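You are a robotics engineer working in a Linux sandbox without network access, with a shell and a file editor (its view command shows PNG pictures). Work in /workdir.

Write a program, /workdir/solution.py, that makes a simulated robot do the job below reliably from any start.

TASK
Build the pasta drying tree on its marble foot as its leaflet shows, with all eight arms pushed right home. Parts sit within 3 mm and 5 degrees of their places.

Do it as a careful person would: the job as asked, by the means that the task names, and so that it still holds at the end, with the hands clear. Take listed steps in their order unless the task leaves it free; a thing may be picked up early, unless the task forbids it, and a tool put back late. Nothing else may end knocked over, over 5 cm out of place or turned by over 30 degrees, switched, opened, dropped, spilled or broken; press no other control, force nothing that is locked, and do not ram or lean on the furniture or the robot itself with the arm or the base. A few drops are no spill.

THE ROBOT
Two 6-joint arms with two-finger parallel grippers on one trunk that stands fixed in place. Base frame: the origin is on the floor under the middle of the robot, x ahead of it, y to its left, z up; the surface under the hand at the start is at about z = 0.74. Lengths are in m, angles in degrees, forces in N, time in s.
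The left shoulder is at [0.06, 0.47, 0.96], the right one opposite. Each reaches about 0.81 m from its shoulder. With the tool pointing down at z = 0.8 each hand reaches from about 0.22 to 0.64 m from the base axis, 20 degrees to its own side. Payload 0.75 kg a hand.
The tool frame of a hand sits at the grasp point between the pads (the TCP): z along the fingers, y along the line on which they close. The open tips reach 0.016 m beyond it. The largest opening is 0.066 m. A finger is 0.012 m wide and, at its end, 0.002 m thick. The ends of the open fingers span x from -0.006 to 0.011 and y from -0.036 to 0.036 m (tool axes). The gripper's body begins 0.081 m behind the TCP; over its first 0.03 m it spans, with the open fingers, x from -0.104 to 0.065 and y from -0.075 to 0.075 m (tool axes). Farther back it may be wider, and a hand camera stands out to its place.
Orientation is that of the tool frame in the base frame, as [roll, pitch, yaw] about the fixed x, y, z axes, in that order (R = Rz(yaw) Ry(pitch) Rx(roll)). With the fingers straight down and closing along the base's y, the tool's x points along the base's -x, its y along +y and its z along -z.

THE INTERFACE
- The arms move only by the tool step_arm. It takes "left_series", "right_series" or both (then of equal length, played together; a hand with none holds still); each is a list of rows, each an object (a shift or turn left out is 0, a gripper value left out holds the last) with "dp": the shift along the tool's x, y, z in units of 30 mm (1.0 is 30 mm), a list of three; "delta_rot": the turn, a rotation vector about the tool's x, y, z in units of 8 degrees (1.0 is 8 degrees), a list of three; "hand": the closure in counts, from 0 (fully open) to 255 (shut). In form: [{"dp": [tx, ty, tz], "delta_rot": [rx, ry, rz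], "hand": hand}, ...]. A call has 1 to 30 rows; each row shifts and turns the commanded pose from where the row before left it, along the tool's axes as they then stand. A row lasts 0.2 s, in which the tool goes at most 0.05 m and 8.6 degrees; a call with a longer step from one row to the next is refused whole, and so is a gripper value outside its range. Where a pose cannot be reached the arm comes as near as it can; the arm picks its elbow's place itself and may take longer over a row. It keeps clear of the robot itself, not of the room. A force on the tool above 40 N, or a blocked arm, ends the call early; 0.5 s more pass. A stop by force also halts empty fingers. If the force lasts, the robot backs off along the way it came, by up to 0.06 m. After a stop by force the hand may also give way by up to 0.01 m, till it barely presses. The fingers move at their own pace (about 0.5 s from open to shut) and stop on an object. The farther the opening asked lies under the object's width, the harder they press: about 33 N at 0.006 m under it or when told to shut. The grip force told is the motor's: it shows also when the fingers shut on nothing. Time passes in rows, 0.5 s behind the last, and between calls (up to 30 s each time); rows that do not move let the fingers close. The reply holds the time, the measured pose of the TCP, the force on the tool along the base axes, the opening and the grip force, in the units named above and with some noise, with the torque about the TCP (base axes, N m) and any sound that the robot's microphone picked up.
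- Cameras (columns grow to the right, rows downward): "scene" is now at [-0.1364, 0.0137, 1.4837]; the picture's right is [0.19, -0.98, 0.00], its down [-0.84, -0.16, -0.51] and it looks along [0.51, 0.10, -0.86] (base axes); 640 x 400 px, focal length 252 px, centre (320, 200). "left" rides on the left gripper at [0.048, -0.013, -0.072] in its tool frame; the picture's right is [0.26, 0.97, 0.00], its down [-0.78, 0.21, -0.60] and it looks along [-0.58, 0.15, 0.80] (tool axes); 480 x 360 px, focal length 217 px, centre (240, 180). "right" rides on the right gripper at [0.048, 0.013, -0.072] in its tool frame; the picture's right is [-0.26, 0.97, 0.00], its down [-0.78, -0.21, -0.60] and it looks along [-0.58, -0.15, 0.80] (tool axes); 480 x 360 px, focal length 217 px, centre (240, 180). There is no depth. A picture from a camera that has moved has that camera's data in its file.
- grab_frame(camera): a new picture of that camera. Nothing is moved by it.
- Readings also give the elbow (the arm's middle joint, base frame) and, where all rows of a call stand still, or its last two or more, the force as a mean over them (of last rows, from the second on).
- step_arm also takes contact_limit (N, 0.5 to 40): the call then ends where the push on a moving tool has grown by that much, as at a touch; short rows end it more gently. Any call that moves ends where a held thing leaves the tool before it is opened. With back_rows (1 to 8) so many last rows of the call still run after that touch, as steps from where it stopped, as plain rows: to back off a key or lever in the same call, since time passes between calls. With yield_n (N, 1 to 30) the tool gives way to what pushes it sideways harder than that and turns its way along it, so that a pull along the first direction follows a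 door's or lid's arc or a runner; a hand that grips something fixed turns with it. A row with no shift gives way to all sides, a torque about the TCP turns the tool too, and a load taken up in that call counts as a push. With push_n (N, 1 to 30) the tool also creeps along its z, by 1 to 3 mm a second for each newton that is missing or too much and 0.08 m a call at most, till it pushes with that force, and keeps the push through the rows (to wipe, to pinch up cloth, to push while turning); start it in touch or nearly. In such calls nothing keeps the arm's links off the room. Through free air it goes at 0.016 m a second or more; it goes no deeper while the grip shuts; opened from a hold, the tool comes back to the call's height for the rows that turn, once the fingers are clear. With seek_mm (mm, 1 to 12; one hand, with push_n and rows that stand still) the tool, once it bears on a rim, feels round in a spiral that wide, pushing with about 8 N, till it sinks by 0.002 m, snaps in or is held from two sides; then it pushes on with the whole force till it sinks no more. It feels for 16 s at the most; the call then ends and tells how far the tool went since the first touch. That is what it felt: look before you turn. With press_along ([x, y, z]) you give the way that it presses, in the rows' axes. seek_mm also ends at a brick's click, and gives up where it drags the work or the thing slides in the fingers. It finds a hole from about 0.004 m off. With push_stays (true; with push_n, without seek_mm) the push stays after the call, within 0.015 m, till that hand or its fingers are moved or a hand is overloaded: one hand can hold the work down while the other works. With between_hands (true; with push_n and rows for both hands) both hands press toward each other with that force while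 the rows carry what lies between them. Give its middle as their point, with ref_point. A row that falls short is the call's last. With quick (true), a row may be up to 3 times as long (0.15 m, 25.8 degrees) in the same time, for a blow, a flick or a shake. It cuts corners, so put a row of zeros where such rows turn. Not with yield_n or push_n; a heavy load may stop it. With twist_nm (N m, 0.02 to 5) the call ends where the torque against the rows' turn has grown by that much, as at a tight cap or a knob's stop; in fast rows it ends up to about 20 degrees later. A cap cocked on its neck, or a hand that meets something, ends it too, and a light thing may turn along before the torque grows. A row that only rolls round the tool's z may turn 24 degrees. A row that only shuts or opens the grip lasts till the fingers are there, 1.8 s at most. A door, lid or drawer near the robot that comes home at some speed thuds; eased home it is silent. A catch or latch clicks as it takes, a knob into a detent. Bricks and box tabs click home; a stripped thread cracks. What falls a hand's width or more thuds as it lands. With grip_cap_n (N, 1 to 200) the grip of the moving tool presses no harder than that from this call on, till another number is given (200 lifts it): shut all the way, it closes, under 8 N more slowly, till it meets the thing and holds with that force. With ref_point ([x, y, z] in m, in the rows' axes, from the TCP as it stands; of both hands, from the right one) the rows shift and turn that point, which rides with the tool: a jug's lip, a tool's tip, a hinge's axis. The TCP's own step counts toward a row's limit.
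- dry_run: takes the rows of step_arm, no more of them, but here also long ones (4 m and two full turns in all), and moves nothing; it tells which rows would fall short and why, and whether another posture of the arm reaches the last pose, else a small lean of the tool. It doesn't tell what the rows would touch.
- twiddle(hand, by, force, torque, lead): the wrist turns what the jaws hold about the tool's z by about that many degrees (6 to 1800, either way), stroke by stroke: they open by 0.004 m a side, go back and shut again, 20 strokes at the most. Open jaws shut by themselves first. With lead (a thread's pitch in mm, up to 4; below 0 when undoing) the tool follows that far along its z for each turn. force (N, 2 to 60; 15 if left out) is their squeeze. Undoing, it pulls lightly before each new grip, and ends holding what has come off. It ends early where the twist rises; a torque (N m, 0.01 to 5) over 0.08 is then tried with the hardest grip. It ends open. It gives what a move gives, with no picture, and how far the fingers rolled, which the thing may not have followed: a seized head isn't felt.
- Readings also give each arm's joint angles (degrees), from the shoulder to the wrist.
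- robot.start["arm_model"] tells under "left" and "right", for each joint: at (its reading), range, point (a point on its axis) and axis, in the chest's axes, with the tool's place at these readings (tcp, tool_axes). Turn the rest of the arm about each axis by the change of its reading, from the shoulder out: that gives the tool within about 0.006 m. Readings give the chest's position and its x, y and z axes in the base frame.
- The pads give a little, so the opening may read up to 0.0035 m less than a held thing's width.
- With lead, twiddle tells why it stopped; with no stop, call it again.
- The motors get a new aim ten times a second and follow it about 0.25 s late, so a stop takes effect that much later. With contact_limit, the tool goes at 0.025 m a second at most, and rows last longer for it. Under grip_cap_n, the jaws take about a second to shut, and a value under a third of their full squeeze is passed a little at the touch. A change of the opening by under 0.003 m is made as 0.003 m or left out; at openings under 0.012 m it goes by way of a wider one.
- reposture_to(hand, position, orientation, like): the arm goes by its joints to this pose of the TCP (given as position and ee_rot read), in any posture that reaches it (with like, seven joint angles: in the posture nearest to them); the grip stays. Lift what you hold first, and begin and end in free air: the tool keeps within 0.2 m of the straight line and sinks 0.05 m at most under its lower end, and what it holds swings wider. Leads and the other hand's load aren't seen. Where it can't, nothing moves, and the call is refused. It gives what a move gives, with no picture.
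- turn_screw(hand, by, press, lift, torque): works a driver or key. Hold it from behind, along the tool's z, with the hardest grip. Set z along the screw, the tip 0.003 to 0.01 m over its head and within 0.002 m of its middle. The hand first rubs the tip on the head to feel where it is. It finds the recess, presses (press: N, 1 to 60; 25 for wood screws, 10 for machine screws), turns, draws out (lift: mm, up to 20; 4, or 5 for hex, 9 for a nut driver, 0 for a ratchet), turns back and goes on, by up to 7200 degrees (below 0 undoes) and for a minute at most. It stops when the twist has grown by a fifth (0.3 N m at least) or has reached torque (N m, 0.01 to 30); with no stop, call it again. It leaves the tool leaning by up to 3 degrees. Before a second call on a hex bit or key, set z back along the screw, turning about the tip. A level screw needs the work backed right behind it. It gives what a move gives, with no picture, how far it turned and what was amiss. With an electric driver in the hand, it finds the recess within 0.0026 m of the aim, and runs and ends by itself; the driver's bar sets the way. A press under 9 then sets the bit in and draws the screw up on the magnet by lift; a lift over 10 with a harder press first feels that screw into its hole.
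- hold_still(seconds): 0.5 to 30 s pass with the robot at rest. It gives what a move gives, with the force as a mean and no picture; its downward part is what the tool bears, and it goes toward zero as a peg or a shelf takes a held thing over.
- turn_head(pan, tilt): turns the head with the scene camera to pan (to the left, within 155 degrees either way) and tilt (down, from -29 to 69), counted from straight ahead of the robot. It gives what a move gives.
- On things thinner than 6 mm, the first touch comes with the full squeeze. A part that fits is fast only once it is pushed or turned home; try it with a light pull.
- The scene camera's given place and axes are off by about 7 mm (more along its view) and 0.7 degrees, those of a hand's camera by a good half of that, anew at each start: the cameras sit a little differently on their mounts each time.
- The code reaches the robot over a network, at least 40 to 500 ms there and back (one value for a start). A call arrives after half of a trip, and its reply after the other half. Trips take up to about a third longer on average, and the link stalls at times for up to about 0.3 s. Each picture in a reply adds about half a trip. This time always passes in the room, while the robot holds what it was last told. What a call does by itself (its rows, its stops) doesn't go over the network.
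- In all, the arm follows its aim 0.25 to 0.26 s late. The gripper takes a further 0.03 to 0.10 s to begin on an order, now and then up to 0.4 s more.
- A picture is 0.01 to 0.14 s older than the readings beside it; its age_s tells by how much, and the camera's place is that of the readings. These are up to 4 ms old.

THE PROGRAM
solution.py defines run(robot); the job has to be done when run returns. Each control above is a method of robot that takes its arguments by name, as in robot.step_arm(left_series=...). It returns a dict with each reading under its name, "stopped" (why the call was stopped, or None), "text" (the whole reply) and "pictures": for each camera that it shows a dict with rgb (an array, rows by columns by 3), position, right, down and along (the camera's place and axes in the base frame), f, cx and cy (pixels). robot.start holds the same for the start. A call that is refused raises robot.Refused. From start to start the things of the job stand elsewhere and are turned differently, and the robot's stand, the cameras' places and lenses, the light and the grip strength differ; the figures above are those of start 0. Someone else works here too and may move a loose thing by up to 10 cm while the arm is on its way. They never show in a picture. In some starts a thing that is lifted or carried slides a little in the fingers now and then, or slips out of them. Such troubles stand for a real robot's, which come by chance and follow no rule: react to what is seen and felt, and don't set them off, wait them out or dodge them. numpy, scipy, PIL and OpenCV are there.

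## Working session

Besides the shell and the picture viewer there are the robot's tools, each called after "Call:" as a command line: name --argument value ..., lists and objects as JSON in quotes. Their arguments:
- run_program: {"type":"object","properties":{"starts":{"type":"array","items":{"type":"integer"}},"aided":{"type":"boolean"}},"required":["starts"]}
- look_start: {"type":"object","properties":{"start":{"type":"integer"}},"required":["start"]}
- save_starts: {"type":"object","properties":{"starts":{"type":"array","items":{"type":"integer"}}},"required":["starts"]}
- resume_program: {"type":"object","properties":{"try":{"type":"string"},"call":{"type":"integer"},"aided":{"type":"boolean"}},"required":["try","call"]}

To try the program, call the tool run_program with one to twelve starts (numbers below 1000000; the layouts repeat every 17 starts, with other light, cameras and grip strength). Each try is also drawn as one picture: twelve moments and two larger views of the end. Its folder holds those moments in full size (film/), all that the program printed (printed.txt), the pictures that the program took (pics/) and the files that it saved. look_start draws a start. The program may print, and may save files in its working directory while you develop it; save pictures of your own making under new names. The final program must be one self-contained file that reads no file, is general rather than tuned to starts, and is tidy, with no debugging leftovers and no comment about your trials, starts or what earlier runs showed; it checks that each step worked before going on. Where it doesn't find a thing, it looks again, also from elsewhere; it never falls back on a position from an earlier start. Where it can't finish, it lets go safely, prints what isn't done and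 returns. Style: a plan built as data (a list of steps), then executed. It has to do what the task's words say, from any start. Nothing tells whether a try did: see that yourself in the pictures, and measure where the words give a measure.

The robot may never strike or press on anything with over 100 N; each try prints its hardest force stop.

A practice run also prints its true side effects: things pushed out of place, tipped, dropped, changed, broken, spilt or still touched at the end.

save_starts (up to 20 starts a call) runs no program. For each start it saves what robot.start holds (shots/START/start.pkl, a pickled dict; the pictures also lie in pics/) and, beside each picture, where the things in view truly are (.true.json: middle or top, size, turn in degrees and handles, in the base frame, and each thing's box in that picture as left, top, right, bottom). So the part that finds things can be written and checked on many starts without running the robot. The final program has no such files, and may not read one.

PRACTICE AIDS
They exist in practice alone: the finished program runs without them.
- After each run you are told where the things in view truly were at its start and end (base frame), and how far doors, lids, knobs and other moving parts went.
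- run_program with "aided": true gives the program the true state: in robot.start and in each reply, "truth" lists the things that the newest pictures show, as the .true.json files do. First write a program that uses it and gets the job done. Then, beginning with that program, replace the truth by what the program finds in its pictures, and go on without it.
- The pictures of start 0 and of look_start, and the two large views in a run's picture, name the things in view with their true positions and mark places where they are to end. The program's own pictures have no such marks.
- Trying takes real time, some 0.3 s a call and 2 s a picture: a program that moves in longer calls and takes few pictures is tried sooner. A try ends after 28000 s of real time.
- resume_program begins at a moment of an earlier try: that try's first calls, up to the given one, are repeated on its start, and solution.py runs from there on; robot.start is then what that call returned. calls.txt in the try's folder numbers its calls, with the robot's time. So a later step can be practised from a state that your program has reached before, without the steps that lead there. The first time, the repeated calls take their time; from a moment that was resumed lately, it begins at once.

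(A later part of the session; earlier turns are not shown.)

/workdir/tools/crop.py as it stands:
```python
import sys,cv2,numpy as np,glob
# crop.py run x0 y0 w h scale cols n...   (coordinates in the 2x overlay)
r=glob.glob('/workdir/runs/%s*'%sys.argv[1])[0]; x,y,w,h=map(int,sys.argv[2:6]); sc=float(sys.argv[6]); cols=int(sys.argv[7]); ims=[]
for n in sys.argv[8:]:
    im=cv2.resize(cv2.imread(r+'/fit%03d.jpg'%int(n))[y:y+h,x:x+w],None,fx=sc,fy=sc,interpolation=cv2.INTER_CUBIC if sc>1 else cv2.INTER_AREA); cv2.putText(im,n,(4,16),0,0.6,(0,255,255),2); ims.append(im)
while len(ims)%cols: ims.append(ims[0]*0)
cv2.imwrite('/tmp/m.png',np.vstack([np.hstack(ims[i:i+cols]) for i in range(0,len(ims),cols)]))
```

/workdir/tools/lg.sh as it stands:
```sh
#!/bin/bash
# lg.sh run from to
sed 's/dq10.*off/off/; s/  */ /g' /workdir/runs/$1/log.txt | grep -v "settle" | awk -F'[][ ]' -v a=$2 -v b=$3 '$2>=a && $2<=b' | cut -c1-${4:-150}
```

Call:
run_program --starts '[1001,65,142]' --aided true

```text
start 1001: the program ran to its end; ended at 1247 s after 615 calls; force stops 0; side effects: none; picture: runs/033_start1001/film.png
truly, at the start (base frame, m): marble foot middle [0.479, -0.098, 0.76], turned -124.0 degrees; tall column middle [0.558, 0.173, 0.812], turned 100.0 degrees; dark hub middle [0.391, 0.33, 0.765], turned 35.0 degrees; short spacer middle [0.615, 0.067, 0.767], turned 138.0 degrees; teal hub middle [0.535, 0.061, 0.765], turned 120.0 degrees; ball finial middle [0.384, 0.221, 0.766], turned -92.0 degrees; drying arm middle [0.361, -0.363, 0.761], turned 0.0 degrees; drying arm middle [0.395, -0.357, 0.761], turned 0.0 degrees; drying arm middle [0.43, -0.351, 0.761], turned 0.0 degrees; drying arm middle [0.464, -0.344, 0.761], turned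 0.0 degrees; drying arm middle [0.498, -0.338, 0.761], turned 0.0 degrees; drying arm middle [0.533, -0.332, 0.761], turned 0.0 degrees; drying arm middle [0.567, -0.325, 0.761], turned 0.0 degrees; drying arm middle [0.602, -0.319, 0.761], turned 0.0 degrees; arm rest middle [0.481, -0.341, 0.75], turned -79.0 degrees; leaflet middle [0.756, -0.273, 0.873], turned -89.0 degrees
truly, at the end (base frame, m): marble foot middle [0.422, -0.015, 0.76], turned 48.0 degrees; tall column middle [0.422, -0.016, 0.838], turned -132.0 degrees; dark hub middle [0.422, -0.016, 0.921], turned 138.0 degrees; short spacer middle [0.422, -0.016, 0.959], turned 137.0 degrees; teal hub middle [0.422, -0.016, 0.997], turned 137.0 degrees; ball finial middle [0.422, -0.016, 1.034], turned -43.0 degrees; drying arm middle [0.503, -0.01, 0.919], turned -177.0 degrees; drying arm middle [0.416, 0.066, 0.919], turned -87.0 degrees; drying arm middle [0.34, -0.022, 0.919], turned 4.0 degrees; drying arm middle [0.428, -0.097, 0.919], turned 94.0 degrees; drying arm middle [0.481, -0.072, 0.995], turned 137.0 degrees; drying arm middle [0.478, 0.044, 0.995], turned -133.0 degrees; drying arm middle [0.363, 0.04, 0.995], turned -43.0 degrees; drying arm middle [0.366, -0.074, 0.995], turned 47.0 degrees
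[41] trouble (make room for the tree): the teal hub slipped in the left hand
[465] trouble (push arm 2 of 4 home in the teal hub): the arm 3 does not go into its fit
[615] calls 615 pics 142 cpu 82

start 65: the program ran to its end; ended at 466 s after 196 calls; force stops 0; side effects: none; picture: runs/033_start65/film.png
truly, at the start (base frame, m): marble foot middle [0.543, 0.048, 0.76], turned -77.0 degrees; tall column middle [0.46, 0.29, 0.812], turned -79.0 degrees; dark hub middle [0.576, 0.351, 0.765], turned 170.0 degrees; short spacer middle [0.594, 0.256, 0.767], turned -32.0 degrees; teal hub middle [0.478, 0.194, 0.765], turned 51.0 degrees; ball finial middle [0.371, 0.295, 0.766], turned 179.0 degrees; drying arm middle [0.392, -0.176, 0.761], turned 0.0 degrees; drying arm middle [0.424, -0.19, 0.761], turned 0.0 degrees; drying arm middle [0.456, -0.204, 0.761], turned 0.0 degrees; drying arm middle [0.488, -0.218, 0.761], turned 0.0 degrees; drying arm middle [0.52, -0.232, 0.761], turned 0.0 degrees; drying arm middle [0.552, -0.246, 0.761], turned 0.0 degrees; drying arm middle [0.584, -0.26, 0.761], turned 0.0 degrees; drying arm middle [0.616, -0.274, 0.761], turned 0.0 degrees; arm rest middle [0.504, -0.225, 0.75], turned -114.0 degrees
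truly, at the end (base frame, m): marble foot middle [0.543, 0.048, 0.76], turned -77.0 degrees; tall column middle [0.46, 0.29, 0.812], turned -79.0 degrees; dark hub middle [0.576, 0.351, 0.765], turned 170.0 degrees; short spacer middle [0.474, 0.399, 0.767], turned -61.0 degrees; teal hub middle [0.392, 0.378, 0.765], turned -120.0 degrees; ball finial middle [0.371, 0.295, 0.766], turned 179.0 degrees; drying arm middle [0.392, -0.176, 0.761], turned 0.0 degrees; drying arm middle [0.424, -0.19, 0.761], turned 0.0 degrees; drying arm middle [0.456, -0.204, 0.761], turned 0.0 degrees; drying arm middle [0.488, -0.218, 0.761], turned 0.0 degrees; drying arm middle [0.52, -0.232, 0.761], turned 0.0 degrees; drying arm middle [0.552, -0.246, 0.761], turned 0.0 degrees; drying arm middle [0.584, -0.26, 0.761], turned 0.0 degrees; drying arm middle [0.616, -0.274, 0.761], turned 0.0 degrees
[67] trouble (bring the foot within reach): the foot was not seen where it should be
[75] trouble (bring the foot within reach): the foot was not seen where it should be
[79] trouble (bring the foot within reach): the foot was not seen where it should be
[105] trouble (bring the foot within reach): the foot was not seen where it should be
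[109] trouble (bring the foot within reach): the foot was not seen where it should be
[135] trouble (bring the foot within reach): the foot was not seen where it should be
[161] trouble (bring the foot within reach): the foot was not seen where it should be
[187] trouble (bring the foot within reach): the foot was not seen where it should be
[191] trouble (bring the foot within reach): the foot was not seen where it should be
[195] trouble (bring the foot within reach): the foot was not seen where it should be
[196] not done: bring the foot within reach
[196] calls 196 pics 79 cpu 59

start 142: the program ran to its end; ended at 1151 s after 591 calls; force stops 0; side effects: none; picture: runs/033_start142/film.png
truly, at the start (base frame, m): marble foot middle [0.385, 0.021, 0.76], turned -90.0 degrees; tall column middle [0.459, 0.196, 0.812], turned -146.0 degrees; dark hub middle [0.533, -0.007, 0.765], turned 165.0 degrees; short spacer middle [0.436, 0.314, 0.767], turned 58.0 degrees; teal hub middle [0.53, 0.115, 0.765], turned -104.0 degrees; ball finial middle [0.543, 0.317, 0.766], turned 117.0 degrees; drying arm middle [0.284, -0.232, 0.761], turned 0.0 degrees; drying arm middle [0.319, -0.234, 0.761], turned 0.0 degrees; drying arm middle [0.354, -0.235, 0.761], turned 0.0 degrees; drying arm middle [0.389, -0.237, 0.761], turned 0.0 degrees; drying arm middle [0.424, -0.238, 0.761], turned 0.0 degrees; drying arm middle [0.459, -0.24, 0.761], turned 0.0 degrees; drying arm middle [0.494, -0.241, 0.761], turned 0.0 degrees; drying arm middle [0.529, -0.243, 0.761], turned 0.0 degrees; arm rest middle [0.406, -0.238, 0.75], turned -92.0 degrees; leaflet middle [0.694, -0.177, 0.873], turned -89.0 degrees
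truly, at the end (base frame, m): marble foot middle [0.391, 0.023, 0.76], turned 55.0 degrees; tall column middle [0.391, 0.023, 0.838], turned -125.0 degrees; dark hub middle [0.391, 0.023, 0.921], turned -37.0 degrees; short spacer middle [0.391, 0.023, 0.959], turned 142.0 degrees; teal hub middle [0.391, 0.023, 0.997], turned 52.0 degrees; ball finial middle [0.391, 0.023, 1.034], turned 52.0 degrees; drying arm middle [0.471, 0.037, 0.919], turned -171.0 degrees; drying arm middle [0.377, 0.103, 0.919], turned -81.0 degrees; drying arm middle [0.31, 0.009, 0.919], turned 9.0 degrees; drying arm middle [0.405, -0.057, 0.919], turned 99.0 degrees; drying arm middle [0.456, -0.026, 0.995], turned 142.0 degrees; drying arm middle [0.442, 0.087, 0.995], turned -129.0 degrees; drying arm middle [0.326, 0.073, 0.995], turned -38.0 degrees; drying arm middle [0.34, -0.04, 0.995], turned 52.0 degrees
[276] trouble (push arm 4 of 4 home in the dark hub): the arm 5 does not go into its fit
[591] calls 591 pics 130 cpu 66
```

```bash
cd /workdir; tools/lg.sh 033_start65 60 110 130 | grep -E "pic|foot|trouble|workplace" | head -50; n=$(grep -E "pic|track foot NO" runs/033_start65/log.txt | grep -B1 "track foot NO" | grep -o "pic [0-9]*" | awk '{print $2}' | tail -8 | head -6 | tr '\n' ' '); echo $n; python tools/crop.py 033_start65 0 0 960 720 0.55 3 $n
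```

```text
[64 140s] pic 18 left
[64 140s] workplace [500. 70. 740.] foot [545.3 55.8 740. ] table [330. 705. 705.]
[67 148s] pic 19 left
[67 148s] track foot NO 0.46/94 0.43/95 [545.3 55.8 740. ]
[67 148s] ## trouble (bring the foot within reach): the foot was not seen where it should be
[69 153s] pic 20 left
[71 158s] pic 21 scene
[73 163s] pic 22 left
[73 163s] ident foot OK 0.82/119 [545.9 53.1 740. ]
[73 163s] workplace [500. 70. 740.] foot [545.9 53.1 740. ] table [330. 705. 705.]
[75 169s] pic 23 left
[75 169s] track foot NO 0.57/95 0.57/95 [545.9 53.1 740. ]
[75 169s] ## trouble (bring the foot within reach): the foot was not seen where it should be
[77 174s] pic 24 left
[77 174s] ident foot OK 0.77/121 [546.6 52.3 740. ]
[77 174s] workplace [500. 70. 740.] foot [546.6 52.3 740. ] table [330. 705. 705.]
[79 179s] pic 25 left
[79 179s] track foot NO 0.48/94 0.53/106 [546.6 52.3 740. ]
[79 179s] ## trouble (bring the foot within reach): the foot was not seen where it should be
[81 184s] pic 26 left
[81 184s] ident foot NO 0.63/121 [546.6 51.5 740.6]
[83 189s] pic 27 scene
[85 194s] pic 28 left
[87 198s] pic 29 left
[89 202s] pic 30 left
[91 205s] pic 31 left
[93 210s] pic 32 left
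[95 213s] pic 33 left
[97 218s] pic 34 left
[100 228s] pic 35 right
[100 228s] ident foot NO 0.87/63 [543.3 52.6 741. ]
[102 231s] pic 36 right
[102 231s] ident foot OK 0.90/96 [541.9 50.6 740. ]
[102 231s] workplace [500. 70. 740.] foot [541.9 50.6 740. ] table [330. 705. 705.]
[105 242s] pic 37 left
[105 242s] track foot NO 0.49/92 0.51/94 [541.9 50.6 740. ]
[105 242s] ## trouble (bring the foot within reach): the foot was not seen where it should be
[107 247s] pic 38 left
[107 247s] ident foot OK 0.76/119 [542.9 53. 740. ]
[107 247s] workplace [500. 70. 740.] foot [542.9 53. 740. ] table [330. 705. 705.]
[109 252s] pic 39 left
[109 252s] track foot NO 0.47/92 0.48/104 [542.9 53. 740. ]
[109 252s] ## trouble (bring the foot within reach): the foot was not seen where it should be
25 37 39 51 63 75
```

View /tmp/m.png

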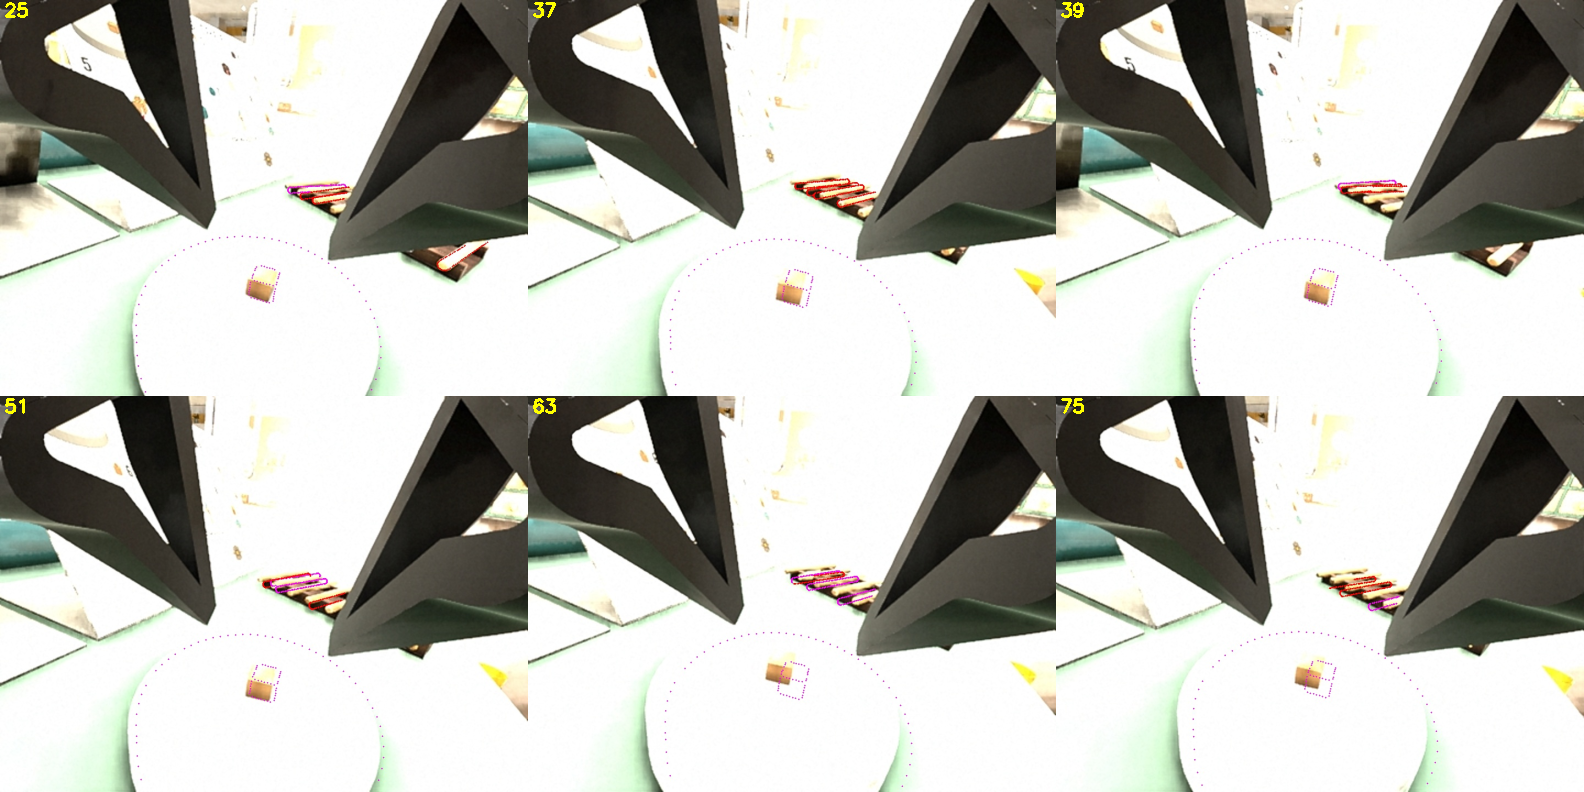

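```bash
cd /workdir; ls; wc -l src/*.py; cat src/10_geometry.py src/20_shapes.py
```

```text
dev
pics
runs
shots
solution.py
src
start0
tools
  127 src/10_geometry.py
  170 src/20_shapes.py
  152 src/30_view.py
  241 src/40_belief.py
  287 src/45_sight.py
  168 src/50_arm.py
   91 src/55_space.py
  196 src/60_cell.py
  227 src/70_hands.py
  334 src/75_build.py
   56 src/80_plan.py
 2049 total
from collections import Counter, namedtuple
from itertools import combinations, product

import cv2
import numpy as np
from scipy.sparse.csgraph import dijkstra
from scipy.spatial import ConvexHull

MM = 0.001
DEG = np.pi / 180
TABLE = 0.74
UP = np.array([0.0, 0.0, 1.0])


class Trouble(Exception):
    """A step did not work out."""


# ---------------------------------------------------------------- geometry

def unit(v):
    return v / (np.linalg.norm(v, axis=-1, keepdims=True) + 1e-15)


def spin(vector):
    """Rotation matrix of a rotation vector."""
    return cv2.Rodrigues(np.asarray(vector, float))[0]


def spin_of(R):
    """Rotation vector of a rotation matrix."""
    half = np.array([R[2, 1] - R[1, 2], R[0, 2] - R[2, 0], R[1, 0] - R[0, 1]]) / 2
    return half if np.trace(R) > 2.9999 else cv2.Rodrigues(np.ascontiguousarray(R))[0].ravel()


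def about_x(degrees):
    return spin([degrees * DEG, 0, 0])


def about_y(degrees):
    return spin([0, degrees * DEG, 0])


def about_z(degrees):
    return spin([0, 0, degrees * DEG])


def frame(R=np.eye(3), p=(0, 0, 0)):
    T = np.eye(4)
    T[:3, :3], T[:3, 3] = R, p
    return T


def shift(*p):
    return frame(p=np.ravel(p))


def inverse(T):
    return frame(T[:3, :3].T, -T[:3, :3].T @ T[:3, 3])


def carry(T, points):
    return np.asarray(points) @ T[:3, :3].T + T[:3, 3]


def nudge(T, twist):
    """T shifted, and turned about its own origin, along its parent's axes."""
    return frame(spin(twist[3:]) @ T[:3, :3], T[:3, 3] + twist[:3])


def gap(A, B):
    """The twist that nudges B into A."""
    return np.r_[A[:3, 3] - B[:3, 3], spin_of(A[:3, :3] @ B[:3, :3].T)]


def spatial(R, origin):
    """Maps a twist about origin, in the axes R, to one about the world's origin."""
    return np.block([[R, np.cross(origin, R.T).T], [np.zeros((3, 3)), R]])


def spread(mm, degrees):
    """Covariance of a pose with these deviations in place and turn."""
    return np.diag(np.r_[np.ones(3) * mm * MM, np.ones(3) * degrees * DEG] ** 2)


def ramp(x, zero, one):
    return np.clip((x - zero) / (one - zero), 0, 1)


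def heading(v):
    return np.arctan2(v[1], v[0]) / DEG


def level(degrees):
    return np.array([np.cos(degrees * DEG), np.sin(degrees * DEG), 0])


def wrap(degrees, period=360):
    return (degrees + period / 2) % period - period / 2


def slope_of(T):
    """The angle between a frame's z axis and its parent's."""
    return np.arccos(np.clip(T[2, 2], -1, 1)) / DEG


def pointing(p, azimuth, tilt):
    """Tool pose at p whose fingers close level and lean from straight down toward azimuth."""
    return frame(about_z(azimuth) @ about_y(-tilt) @ np.diag([-1.0, 1, -1]), p)


def from_segment(points, a, b):
    """Distance of points from the line segment between a and b."""
    along = np.clip((points - a) @ (b - a) / max((b - a) @ (b - a), 1e-12), 0, 1)
    return np.linalg.norm(points - a - np.multiply.outer(along, b - a), axis=-1)


def cuboid(*spans):
    return np.array(list(product(*spans))) * MM


def skin(hulls, pitch=7 * MM):
    """Points along the edges of convex hulls."""
    points = [np.linspace(hull[a], hull[b], int(np.linalg.norm(hull[a] - hull[b]) / pitch) + 2) for hull in hulls
              for a, b in {pair for face in ConvexHull(hull).simplices for pair in combinations(sorted(face), 2)}]
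    points = np.vstack([*hulls, *points])
    return points[np.unique(np.round(points / pitch), axis=0, return_index=True)[1]]


# ------------------------------------------------------------------ shapes

class Shape:
    """Convex solids about a z axis, with points along their edges."""

    def __init__(self, height, radius):
        self.height, self.radius = height * MM, radius * MM
        self.rows, self.solids, self.hulls, self.ball = [], [], [], None

    def edge(self, a, b, face1, face2, soft=False, pitch=2 * MM, margin=MM):
        """A soft edge shows only where it is part of the outline."""
        length = np.linalg.norm(b - a)
        count = max(1, round((length - 2 * margin) / pitch))
        for k in range(count):
            t = (margin + (length - 2 * margin) * (k + 0.5) / count) / length
            self.rows.append(np.r_[a + (b - a) * t, (b - a) / length, face1, face2, soft])

    def solid(self, normals, corners):
        self.solids.append((normals, (corners @ normals.T).max(0)))
        self.hulls.append(corners)

    def prism(self, sides, profile, soft=(), pitch=2 * MM):
        """profile lists (radius, z) in mm from the bottom up; many sides make it round."""
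        profile = np.array(profile) * MM
        angle = 2 * np.pi * np.arange(sides) / sides
        corner = np.c_[np.cos(angle + np.pi / sides), np.sin(angle + np.pi / sides)]
        corner /= np.cos(np.pi / sides) if sides <= 8 else 1
        rings = [np.c_[r * corner, np.full(sides, z)] for r, z in profile]
        walls = [unit(np.c_[dz * np.cos(angle), dz * np.sin(angle), np.full(sides, -dr)])
                 for dr, dz in np.diff(profile, axis=0)]
        faces = [np.tile(-UP, (sides, 1)), *walls, np.tile(UP, (sides, 1))]
        for j, ring in enumerate(rings):
            for i in range(sides):
                self.edge(ring[i - 1], ring[i], faces[j][i], faces[j + 1][i], j in soft, min(pitch, self.radius / 7),
                          MM if sides <= 8 else 0)
                if j < len(walls) and profile[j + 1, 1] - profile[j, 1] > 3 * MM:
                    self.edge(ring[i], rings[j + 1][i], walls[j][i], walls[j][(i + 1) % sides],
                              sides > 8, pitch)
        self.solid(np.vstack([*walls, UP, -UP]), np.vstack(rings))
        return self

    def tenon(self):
        z = self.height / MM
        return self.prism(4, [(8, z), (8, z + 13.5), (6.5, z + 15)], soft=(2,))

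    def socket(self):
        corners = [level(45 + 90 * k) * 8.3 * MM * 2 ** 0.5 for k in range(5)]
        for a, b in zip(corners, corners[1:]):
            self.edge(a, b, -UP, -UP)
        return self

    def holes(self, first):
        for out in (level(first + 90 * k) for k in range(4)):
            side = np.cross(UP, out)
            for a in np.arange(16) * np.pi / 8:
                point = out * self.radius + UP * HOLE_Z + HOLE_R * (np.cos(a) * side + np.sin(a) * UP)
                self.rows.append(np.r_[point, np.cos(a) * UP - np.sin(a) * side, out, out, False])
        return self

    def sphere(self, z, radius):
        self.ball = (UP * z, radius)
        k = np.arange(60) + 0.5
        rise, angle = 1 - k / 30, np.pi * (1 + 5 ** 0.5) * k
        normals = np.c_[np.sqrt(1 - rise ** 2)[:, None] * np.c_[np.cos(angle), np.sin(angle)], rise]
        self.solid(normals, UP * z + normals * radius * 0.97)
        return self

    def hides(self, eye, points, grow=0.0):
        """Which points lie behind this shape as seen from eye."""
        rays, hidden = points - eye, np.zeros(len(points), bool)
        for normals, offsets in self.solids:
            rate = rays @ normals.T
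            t = (offsets + grow - normals @ eye) / np.where(abs(rate) < 1e-12, 1e-12, rate)
            enter = np.where(rate < 0, t, 0).max(1).clip(0)
            leave = np.where(rate >= 0, t, 1).min(1).clip(None, 1)
            hidden |= (leave - enter) * np.linalg.norm(rays, axis=1) > 1.2 * MM
        return hidden

    def filling(self, grow):
        """Points spread over the shape's main body, grown or shrunk by this much."""
        corners = np.vstack(self.hulls if self.ball else self.hulls[:1])
        heights = np.linspace(corners[:, 2].min() - grow, corners[:, 2].max() + grow, 5 + int(self.height / 0.015))
        return np.array([level(45 * k) * (self.radius + grow) + UP * z for z in heights for k in range(8)])

    def outline(self, eye):
        """The edge points that show from eye, thinned where edges run toward it, and the edges' directions."""
        rows = self.rows = np.asarray(self.rows)
        sight = unit(eye - rows[:, :3])
        a, b = (sight * rows[:, 6:9]).sum(1), (sight * rows[:, 9:12]).sum(1)
        shown = np.where(rows[:, 12] > 0, a * b < 0, np.maximum(a, b) > 0.04)
        across = np.sqrt(abs(1 - (sight * rows[:, 3:6]).sum(1) ** 2))
        rows = rows[shown & (across > 0.75 * (np.arange(len(rows)) * 0.618 % 1)), :6]
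        if self.ball:
            centre, radius = self.ball
            toward, ratio = unit(eye - centre), radius / np.linalg.norm(eye - centre)
            u = unit(np.cross(toward, [0.01, 0, 1]))
            angle = np.arange(48)[:, None] * np.pi / 24
            out = np.cos(angle) * u + np.sin(angle) * np.cross(toward, u)
            rim = centre + radius * (toward * ratio + out * np.sqrt(1 - ratio ** 2))
            rows = np.vstack([rows, np.c_[rim, np.cross(toward, out)]])
        rows = rows[~self.hides(eye, rows[:, :3], -0.1 * MM)] if self.solids else rows
        return rows[:, :3], rows[:, 3:]


def block(sides, radius, height):
    return Shape(height, radius).prism(sides, [(radius, 0), (radius, height)]).socket()


HOLE_Z, HOLE_R, HOLE_DEPTH = 25 * MM, 6.1 * MM, 22 * MM
HALF_ARM = 75 * MM
TENON = 15 * MM
PLAY = 2.0  # degrees that a part can turn either way on its tenon
DROOP = 1.7  # degrees that an arm sinks in its hole


def turns(*degrees):
    return [frame(about_z(turn)) for turn in degrees]


# rests: the tilts at which it can lie on a table; likenesses: other poses in which it looks much the same;
# grip: the height and the width at which it is gripped; first_hole: a hub's holes, in degrees from its tenon's faces
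Kind = namedtuple("Kind", "shape colour rests likenesses grip first_hole", defaults=(None,))
KINDS = {
    "foot": Kind(Shape(26, 75).prism(64, [(75, 3), (75, 24), (73, 26)], (1, 2), 5 * MM).tenon(), "white", [0],
                 turns(*range(-40, 50, 8)), (41, 16)),
    "column": Kind(block(4, 17, 130).tenon(), "wood", [0, 79, 90, 101], [], (65, 34)),
    "dark hub": Kind(block(8, 28, 36).tenon().holes(45), "brown", [0, 90, 145, 180], turns(45), (24, 56), 45),
    "spacer": Kind(block(4, 17, 40).tenon(), "wood", [0, 90, 180], [], (25, 34)),
    "teal hub": Kind(block(8, 28, 36).tenon().holes(0), "teal", [0, 90, 145, 180], turns(45), (24, 56), 0),
    "finial": Kind(block(4, 17, 20).sphere(35 * MM, 18 * MM), "yellow", [0, 88], [], (16, 34)),
    "arm": Kind(Shape(150, 5).prism(20, [(3.6, -75), (5.1, -73.5), (5.1, 73.5), (3.6, 75)], (0, 1, 2, 3)), "wood",
                [77, 90], [shift(0, 0, slide * MM) for slide in range(-21, 22, 3)], (0, 10)),
}
RACK_HEIGHT = 21 * MM
RACK_BLOCKS = [cuboid((-50, 50), (-135, 135), (-50, 6)), cuboid((-50, -41), (-135, 135), (-50, 21)),
               cuboid((41, 50), (-135, 135), (-50, 21))]
LYING = frame(about_y(90))
PAD = shift(-2 * MM, 0, 10 * MM)  # the middle of the finger pads, in the tool frame
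APPROACH, LIFT = 75 * MM, 30 * MM  # the straight ways in to a grasp and up from it

# A finger in the tool frame (mm, y outward from its pad): its hulls, and the edges that its camera sees.
FINGER_HULLS = [
    np.array([[-3.3, 0, 17], [5, 0, 17], [6, 2.3, 17], [-3.3, 2.3, 17], [-26.5, 6.5, -49], [-26, 28, -49],
              [17.5, 6.2, -39.5], [17, 24.7, -34.7]]) * MM,
    np.array([[x, y, z] for x, z in ((-27, -49), (-27, -70), (18, -39), (24, -43), (27.5, -49), (27, -70))
              for y in (2.5 - z / 10, 31)]) * MM]
FINGER_EDGES = np.array([
    [[6.37, 2.32, 17.16], [17.01, 24.63, -34.67]], [[-3.08, 0.13, 16.7], [-26.54, 6.56, -49.13]],
    [[-3.08, 0.13, 16.7], [4.4, 0.08, 16.57]], [[0.22, 2.12, -0.85], [-19.35, 7.42, -55.51]],
    [[0.22, 2.12, -0.85], [9.1, 5.94, -42.89]]]) * MM


def both_fingers(points, width):
    return [(points + [0, width / 2, 0]) * [1, sign, 1] for sign in (1, -1)]


def finger_shape(width, edges=FINGER_EDGES):
    shape = Shape(0, 30)
    for a, b in np.concatenate(both_fingers(edges, width)):
        shape.edge(a, b, [1, 0, 0], [0, 0, -1], pitch=2.5 * MM, margin=2.5 * MM)
    return shape


def hand_hulls(width):
    finger = [np.vstack([FINGER_HULLS[0], cuboid((-6, 11), (0, 2), (16,))]), FINGER_HULLS[1]]
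    return [side for hull in finger for side in both_fingers(hull, width)] + [
        cuboid((-24, 24), (-75, 75), (-97, -66)), cuboid((24, 66), (-26, 26), (-95, -66)),
        cuboid((-106, -20), (-24, 24), (-135, -95)), cuboid((-35, 35), (-35, 35), (-235, -95))]
```

```bash
cd /workdir; cat src/30_view.py src/40_belief.py
```

```text
# ---------------------------------------------------------------- pictures

class Fit(namedtuple("Fit", "T share count information pull", defaults=(0.0, 0, None, None))):
    """A pose laid over a picture: of count visible edge points, this share was found in place."""

    @property
    def merit(self):
        return self.count * (self.share - 0.4)


class View:
    """A picture, with the means to lay shapes over its edges. Poses are in the camera's frame."""

    def __init__(self, picture, camera):
        self.rgb, self.f, self.camera = picture["rgb"], picture["f"], camera
        self.centre = np.array([picture["cx"], picture["cy"]]) - 0.5
        self.tones = cv2.GaussianBlur(self.rgb.astype(np.float32) + 40, (0, 0), 0.7)
        self.free = np.ones(self.rgb.shape[:2], bool)
        self.slopes = self.colours = None
        self.chance = 0.52  # the share of a shape's edges that may be found where it is not

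    def against(self, backdrop):
        """Leaves only the edges that an earlier picture from the same place did not have."""
        self.tones, self.chance = 150 * self.tones / backdrop.tones, 0.35
        return self

    def bears_out(self, fit, margin=0.0):
        return fit.count * (fit.share - self.chance) >= 7 and fit.share >= self.chance + margin

    def pixels(self, points):
        return points[..., :2] / np.maximum(points[..., 2:], 5 * MM) * self.f + self.centre

    def sample(self, image, pixels):
        """Values of image at pixels; 0 outside the picture."""
        at = np.round(pixels).astype(int)
        inside = ((at >= 3) & (at < np.array(self.free.shape[::-1]) - 3)).all(-1)
        return np.where(inside, image[at[..., 1] * inside, at[..., 0] * inside], 0)

    def on_plane(self, image, points):
        """Values of image at points given in the room."""
        return self.sample(image * self.free, self.pixels(carry(inverse(self.camera.world()), points)))

    def colour(self, name, table_points):
        """How much each pixel looks like this colour, judged against the table top's own."""
        if self.colours is None:
            logs = np.log(cv2.GaussianBlur(self.rgb.astype(np.float32), (0, 0), 0.7) + 10)
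            tints = logs[..., 0] - logs[..., 1], logs[..., 2] - logs[..., 1], logs[..., 1]
            seen = np.array([self.on_plane(tint, table_points) for tint in tints]).T
            seen = seen[(seen[:, 2] > 4.5) & (seen[:, 2] < np.log(260)) & (seen[:, 0] > -0.4)]
            if len(seen) > len(self.camera.tints):
                self.camera.tints = seen
            seen = self.camera.tints
            if len(seen) < 20:
                return np.zeros(self.free.shape)
            mint = np.median(seen[abs(seen[:, 0] - np.percentile(seen[:, 0], 20)) < 0.04], axis=0)
            red, blue, light = (tint - own for tint, own in zip(tints, mint))
            warm, yellow = ramp(red, 0.08, 0.16), -blue / np.maximum(red, 0.05)
            self.colours = {
                "table": ramp(np.maximum(abs(red), abs(blue)), 0.09, 0.05) * ramp(light, -1.1, -0.8),
                "white": np.maximum(ramp(abs(red - 0.14), 0.11, 0.07) * ramp(blue, -0.05, 0) * ramp(light, -0.7, -0.4),
                                    self.rgb.min(2) > 245),
                "wood": warm * ramp(abs(yellow - 1.15), 0.95, 0.65) * ramp(light, -1.3, -0.9),
                "yellow": ramp(yellow, 1.7, 2.2) * ramp(blue, -0.2, -0.35),
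                "brown": warm * ramp(light, -0.15, -0.3) * np.maximum(ramp(yellow, 0.65, 0.4), ramp(light, -0.9, -1.2)),
                "teal": ramp(red, -0.12, -0.22)}
        return self.colours[name]

    def cover(self, hulls, grow=0):
        """The part of the picture that these convex hulls fill."""
        mask = np.zeros(self.free.shape, np.uint8)
        for hull in hulls:
            if hull[:, 2].max() > 0.01:
                cv2.fillConvexPoly(mask, cv2.convexHull(np.round(self.pixels(hull)).astype(np.int32)), 1)
        return cv2.dilate(mask, cv2.getStructuringElement(cv2.MORPH_ELLIPSE, (2 * grow + 1,) * 2)) > 0

    def edges(self, shape, T, others=()):
        """The shape's visible edge points, their pixels and the edges' normals in the picture."""
        points, along = shape.outline(inverse(T)[:3, 3])
        points, along = carry(T, points), along @ T[:3, :3].T
        shown = (points[:, 2] > 0.02) & (self.sample(self.free, self.pixels(points)) > 0)
        for other, there in others:
            back = inverse(there)
            shown[shown] = ~other.hides(back[:3, 3], carry(back, points[shown]), 0.8 * MM)
        points, along = points[shown], along[shown]
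        pixels = self.pixels(points)
        tangent = unit(self.pixels(points + 1e-4 * along) - pixels)
        return points, pixels, np.c_[-tangent[:, 1], tangent[:, 0]]

    def match(self, pixels, normals, reach):
        """Offset and strength of the likeliest edge within reach of each pixel."""
        steps = np.arange(-reach - 1.5, reach + 1.51, 0.5)
        line = pixels[:, None] + steps[:, None] * normals[:, None]
        profile = 0
        for aside in (-1, 0, 1):
            at = (line + aside * normals[:, None, ::-1] * [1, -1]).astype(np.float32)
            profile += cv2.remap(self.tones, at, None, cv2.INTER_CUBIC, borderMode=cv2.BORDER_REPLICATE)
        profile *= 100 / profile.mean(1, keepdims=True)
        slope = np.linalg.norm(profile[:, 2:] - profile[:, :-2], axis=2)
        before, here, after = slope[:, :-2], slope[:, 1:-1], slope[:, 2:]
        offset = steps[2:-2] + 0.25 * np.clip((before - after) / np.minimum(before - 2 * here + after, -1e-6), -1, 1)
        strength = np.where((here >= before) & (here > after), here, 0)
        best = np.arange(len(pixels)), (np.sqrt(strength) * np.exp(-0.8 * (offset / reach) ** 2)).argmax(1)
        return offset[best], strength[best]

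    def fit(self, shape, T, expected, doubt, others=(), reaches=(5, 4, 3, 2.5, 2, 2)):
        """Refines T against the edges, given the pose expected with the covariance doubt."""
        prior = np.linalg.inv(doubt)
        for reach in reaches:
            points, pixels, normals = self.edges(shape, T, others)
            if len(points) < 12:
                return Fit(T)
            offset, strength = self.match(pixels, normals, reach)
            depth = points[:, 2:]
            rate = self.f * np.c_[normals / depth, -(normals * points[:, :2]).sum(1, keepdims=True) / depth ** 2]
            J = np.c_[rate, np.cross(points - T[:3, 3], rate)]
            trust = np.clip(strength / 12, 0, 1) * (strength > 2) / (0.3 * reach) ** 2
            step, pull = np.zeros(6), prior @ gap(expected, T)
            for width in (0.5, 0.5, 0.25, 0.25, 0.25):
                weight = trust / (1 + ((offset - J @ step) / (width * reach)) ** 2) ** 2
                information = J.T @ (J * weight[:, None])
                step = np.linalg.solve(information + prior, J.T @ (weight * offset) + pull)
            T = nudge(T, step)
        rest = offset - J @ step
        share = np.mean((abs(rest) < 0.8) & (strength > 3))
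        return Fit(T, share, len(points), information, J.T @ (weight * rest))

    def search(self, shape, poses, span, others=()):
        """Slides each pose up to span pixels over the picture; returns them best first."""
        if self.slopes is None:
            soft = cv2.GaussianBlur(np.log(self.tones) * 100, (0, 0), 0.8)
            dx, dy = cv2.Sobel(soft, -1, 1, 0) / 8, cv2.Sobel(soft, -1, 0, 1) / 8
            maps = []
            for c, s, _ in (level(22.5 * k).astype(np.float32) for k in range(8)):
                across = (np.linalg.norm(dx * c + dy * s, axis=2) - np.linalg.norm(dy * c - dx * s, axis=2)).clip(0)
                across = np.where(self.free, across / (across + 5), 0.15).astype(np.float32)
                maps.append(cv2.GaussianBlur(cv2.dilate(across, np.ones((3, 3))), (0, 0), 1))
            self.slopes = np.pad(maps, ((0, 0), (60, 60), (60, 60)))
        span, found = int(min(span, 60)), []
        for T in poses:
            points, pixels, normals = self.edges(shape, T, others)
            if len(points) < 12:
                continue
            kinds = np.round(np.arctan2(normals[:, 1], normals[:, 0]) * 8 / np.pi).astype(int) % 8
            score = sum(self.slopes[kind, y - span:y + span + 1, x - span:x + span + 1]
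                        for kind, (x, y) in zip(kinds, np.round(pixels).astype(int) + 60)) / (len(points) + 15)
            down, right = np.array(np.unravel_index(score.argmax(), score.shape)) - span
            ray = points.mean(0) / points[:, 2].mean()
            swing = np.cross(unit(ray), unit(ray + np.array([right, down, 0]) / self.f))
            found.append((score.max(), frame(spin(swing)) @ T))
        return [T for _, T in sorted(found, key=lambda entry: -entry[0])]


# ------------------------------------------------------------------ belief

class Belief:
    """A Kalman filter over a tree of frames: the arms' errors, the cameras and the parts."""

    def __init__(self):
        self.nodes, self.P = [], np.zeros((0, 0))

    def add(self, node):
        self.nodes.append(node)
        self.P = np.pad(self.P, (0, 6))
        return slice(len(self.P) - 6, len(self.P))

    def relative(self, node, other):
        """The pose of node in other's frame, and how it varies with the filter's state."""
        T, there = node.world(), other.world()
        axes = spatial(there[:3, :3], T[:3, 3])
        return inverse(there) @ T, np.linalg.solve(axes, node.rates() - other.rates())

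    def learn(self, node, other, T, information, pull=np.zeros(6)):
        """Takes in that node was measured at T in other's frame."""
        done = np.zeros(len(self.P))
        for _ in range(3):
            now, G = self.relative(node, other)
            gain = self.P @ G.T @ np.linalg.inv(np.eye(6) + information @ G @ self.P @ G.T)
            change = gain @ (information @ (gap(T, now) + G @ done) + pull)
            for each in self.nodes:
                each.correct((change - done)[each.states])
            done = change
        self.P -= gain @ information @ G @ self.P
        self.P = (self.P + self.P.T) / 2


class Node:
    """A frame whose pose on its parent is known with some doubt."""

    def __init__(self, belief, parent=None, T=np.eye(4), doubt=spread(0, 0)):
        self.belief, self.states = belief, belief.add(self)
        self.place(parent, T, doubt)

    def place(self, parent, T, doubt):
        self.parent, self.T = parent, T
        P = self.belief.P
        P[self.states], P[:, self.states] = 0, 0
        P[self.states, self.states] = doubt

    def blur(self, doubt):
        self.belief.P[self.states, self.states] += doubt

    def hand_over(self, parent):
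        """Hangs the frame on another parent without moving it."""
        self.T, G = self.belief.relative(self, parent)
        F = np.eye(len(self.belief.P))
        F[self.states] = G
        self.parent, self.belief.P = parent, F @ self.belief.P @ F.T

    def correct(self, change):
        self.T = nudge(self.T, change)

    def world(self):
        return self.T if self.parent is None else self.parent.world() @ self.T

    def own_rates(self):
        return spatial(self.parent.world()[:3, :3], self.world()[:3, 3])

    def rates(self):
        """The frame's twist in the world for a change in each of the filter's states."""
        if self.parent is None:
            return np.zeros((6, len(self.belief.P)))
        rates = self.parent.rates()
        rates[:, self.states] = self.own_rates()
        return rates

    @property
    def at(self):
        return self.world()[:3, 3]


class Camera(Node):
    tints = ()  # the table top's colours as this camera has shown them


class Part(Node):
    """A part: lost (no parent), loose in the room, in a hand, or fitted at a seat of its host."""

    def __init__(self, belief, name, kind):
        super().__init__(belief)
        self.name, self.kind, self.shape = name, KINDS[kind], KINDS[kind].shape
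        self.is_arm, self.skin = kind == "arm", skin(self.shape.hulls)
        self.width = self.kind.grip[1] * MM
        self.opening = 0.026 if self.is_arm else min(self.width + 0.032, 0.066)
        self.end = shift(0, 0, -HALF_ARM * self.is_arm)  # the end that goes into the fit
        self.depth = HOLE_DEPTH if self.is_arm else TENON
        self.slack, self.host, self.seat, self.home = spread(0, 0), None, None, False
        self.origin = None  # the pose from which it was picked up
        self.absences = 0  # how often in a row it was not seen in its place
        self.misses = self.presses = 0  # how often it failed to go in, and was pressed again

    @property
    def tip(self):
        return self.T @ self.end

    @property
    def may_have_fallen(self):
        return self.at.any() and len(self.kind.rests) > 1

    @property
    def askew(self):
        """Whether it lies loose other than as it was laid out."""
        return self.slack[2, 2] > MM ** 2

    def in_pads(self, mm, degrees):
        """The covariance of its pose in the hand, for these deviations about the finger pads."""
        lever = spatial(np.eye(3), PAD[:3, 3] - self.T[:3, 3])
        return lever @ spread(mm, degrees) @ lever.T

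    def axial(self, mm, degrees):
        """The covariance of its pose, for these deviations along and about its own axis."""
        axes = np.kron(np.eye(2), self.T[:3, :3])
        return axes @ spread([0, 0, mm], [0, 0, degrees]) @ axes.T

    def put(self, parent, T, doubt, slack):
        """slack is how far it may turn out to have shifted there."""
        self.place(parent, T, doubt)
        self.slack = slack

    def lose(self):
        """Gives up its place; its pose remains as a hint."""
        self.place(None, self.world(), spread(0, 0))
        self.host, self.home, self.absences = None, False, 0

    def in_seat(self, mm, degrees):
        """The covariance of its pose on its host, for these deviations about its seated end."""
        lever = spatial(self.seat[:3, :3], self.seat[:3, :3] @ (self.end[:3, 3] + UP * self.depth / 2))
        return lever @ spread(mm, degrees) @ lever.T

    def play(self):
        return self.in_seat(0.4, [0.7, 0.7, PLAY])

    def reseat(self):
        pivot = self.end @ shift(UP * self.depth / 2)
        rest = self.seat @ pivot @ frame(about_y(DROOP * self.is_arm)) @ inverse(pivot)
        self.put(self.host, rest, self.play(), self.in_seat([2, 2, 6], 3))

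    def rejoin(self):
        """Takes in that it sits on its host, although a hand holds it."""
        self.belief.learn(self, self.host, self.seat, np.linalg.inv(self.play()))

    def offset(self):
        """Its pose as seen from its seat."""
        return inverse(self.host.world() @ self.seat) @ self.world()

    def top_seats(self):
        return [frame(about_z(turn), UP * self.shape.height) for turn in (0, 90, 180, 270)]

    def hole_seats(self):
        along = shift(self.shape.radius - HOLE_DEPTH + HALF_ARM, 0, HOLE_Z)
        return [frame(about_z(self.kind.first_hole + turn)) @ along @ LYING for turn in (0, 90, 180, 270)]

    def twins(self):
        """Turns that leave a loose arm looking the same, each with the drawback of gripping it after that."""
        if not self.is_arm or self.host:
            return [(0, np.eye(4))]
        axis = self.world()[:3, 2]
        ends = [about_z(heading(way)) @ about_y(np.arccos(way[2]) / DEG) for way in (axis, -axis)]
        return [(abs(roll) / 10, frame(self.world()[:3, :3].T @ R @ about_z(roll)))
                for R in ends for roll in (0, -15, 15, -30, 30)]

    def grasps(self):
        """Tool poses in the part's frame, each with its drawback."""
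        if self.is_arm:
            return [(abs(tilt - 35) / 10 + behind / 15 + rise,
                     inverse(LYING) @ pointing([behind * MM, 0, rise * MM], 180, tilt) @ inverse(PAD))
                    for behind, tilt, rise in product((14, 21, 40), (15, 25, 35, 45), (0, 4, 7))]
        sides = range(0, 360, 90 if self.kind.first_hole is None else 45)
        return [(abs(tilt - 33) / 10 + 2 * (side % 90 == self.kind.first_hole),
                 pointing(UP * self.kind.grip[0] * MM, side, tilt) @ inverse(PAD))
                for side, tilt in product(sides, range(-35, 170, 10))]

    def below(self):
        """The parts that it stands on, from the foot up."""
        return [*self.host.below(), self.host] if self.host else []

    def rides_on(self, node):
        return self.parent is node or isinstance(self.parent, Part) and self.parent.rides_on(node)

    def hulls(self, T):
        return [carry(T @ self.world(), hull) for hull in self.shape.hulls]


class Linkage(Node):
    """An arm's six joints; its states are the errors of their readings."""

    UPPER, FORE, HAND = np.array([0.06, 0, 0.3]), 0.3, 0.2
    LOW, HIGH = np.array([-170, -100, 10, -172, 8, -172]), np.array([170, 66, 170, 172, 122, 172])

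    def __init__(self, belief, base):
        super().__init__(belief, base, doubt=np.diag(np.array([1.2, 0.7, 0.7, 3, 2, 3]) * DEG) ** 2)
        self.read, self.errors = np.zeros(6), np.zeros(6)

    @classmethod
    def links(cls, q):
        """Axis and a point on it for each joint, and the tool's pose, from the shoulder."""
        turret = about_z(q[0])
        fore = turret @ about_y(q[1] + q[2])
        elbow = turret @ about_y(q[1]) @ cls.UPPER
        wrist = elbow + fore[:, 2] * cls.FORE
        rolled = fore @ about_z(q[3])
        R = rolled @ about_y(q[4]) @ about_z(q[5])
        axes = np.array([UP, turret[:, 1], turret[:, 1], fore[:, 2], rolled[:, 1], R[:, 2]])
        points = np.array([0 * UP, 0 * UP, elbow, wrist, wrist, wrist])
        return axes, points, frame(R, wrist + R[:, 2] * cls.HAND)

    @classmethod
    def solve(cls, T):
        """Joint angles for a tool pose from the shoulder; None if it is out of reach."""
        wrist = T[:3, 3] - cls.HAND * T[:3, 2]
        upper, kink = np.linalg.norm(cls.UPPER), np.arctan2(cls.UPPER[0], cls.UPPER[2])
        cosine = (wrist @ wrist - upper ** 2 - cls.FORE ** 2) / (2 * upper * cls.FORE)
        if abs(cosine) > 1:
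            return None
        bend = np.arccos(cosine)
        lean = np.arctan2(np.hypot(*wrist[:2]), wrist[2])
        lean -= np.arctan2(cls.FORE * np.sin(bend), upper + cls.FORE * cosine)
        M = (about_z(heading(wrist)) @ about_y((lean + bend) / DEG)).T @ T[:3, :3]
        return np.array([heading(wrist) * DEG, lean - kink, bend + kink, np.arctan2(M[1, 2], M[0, 2]),
                         np.arccos(np.clip(M[2, 2], -1, 1)), np.arctan2(M[2, 1], -M[2, 0])]) / DEG

    def correct(self, change):
        self.errors = self.errors + change / DEG

    def world(self):
        return self.parent.world() @ self.links(self.read + self.errors)[2]

    def own_rates(self):
        axes, points, _ = self.links(self.read + self.errors)
        base = self.parent.world()
        axes = axes @ base[:3, :3].T
        return np.c_[np.cross(carry(base, points), axes), axes].T
```

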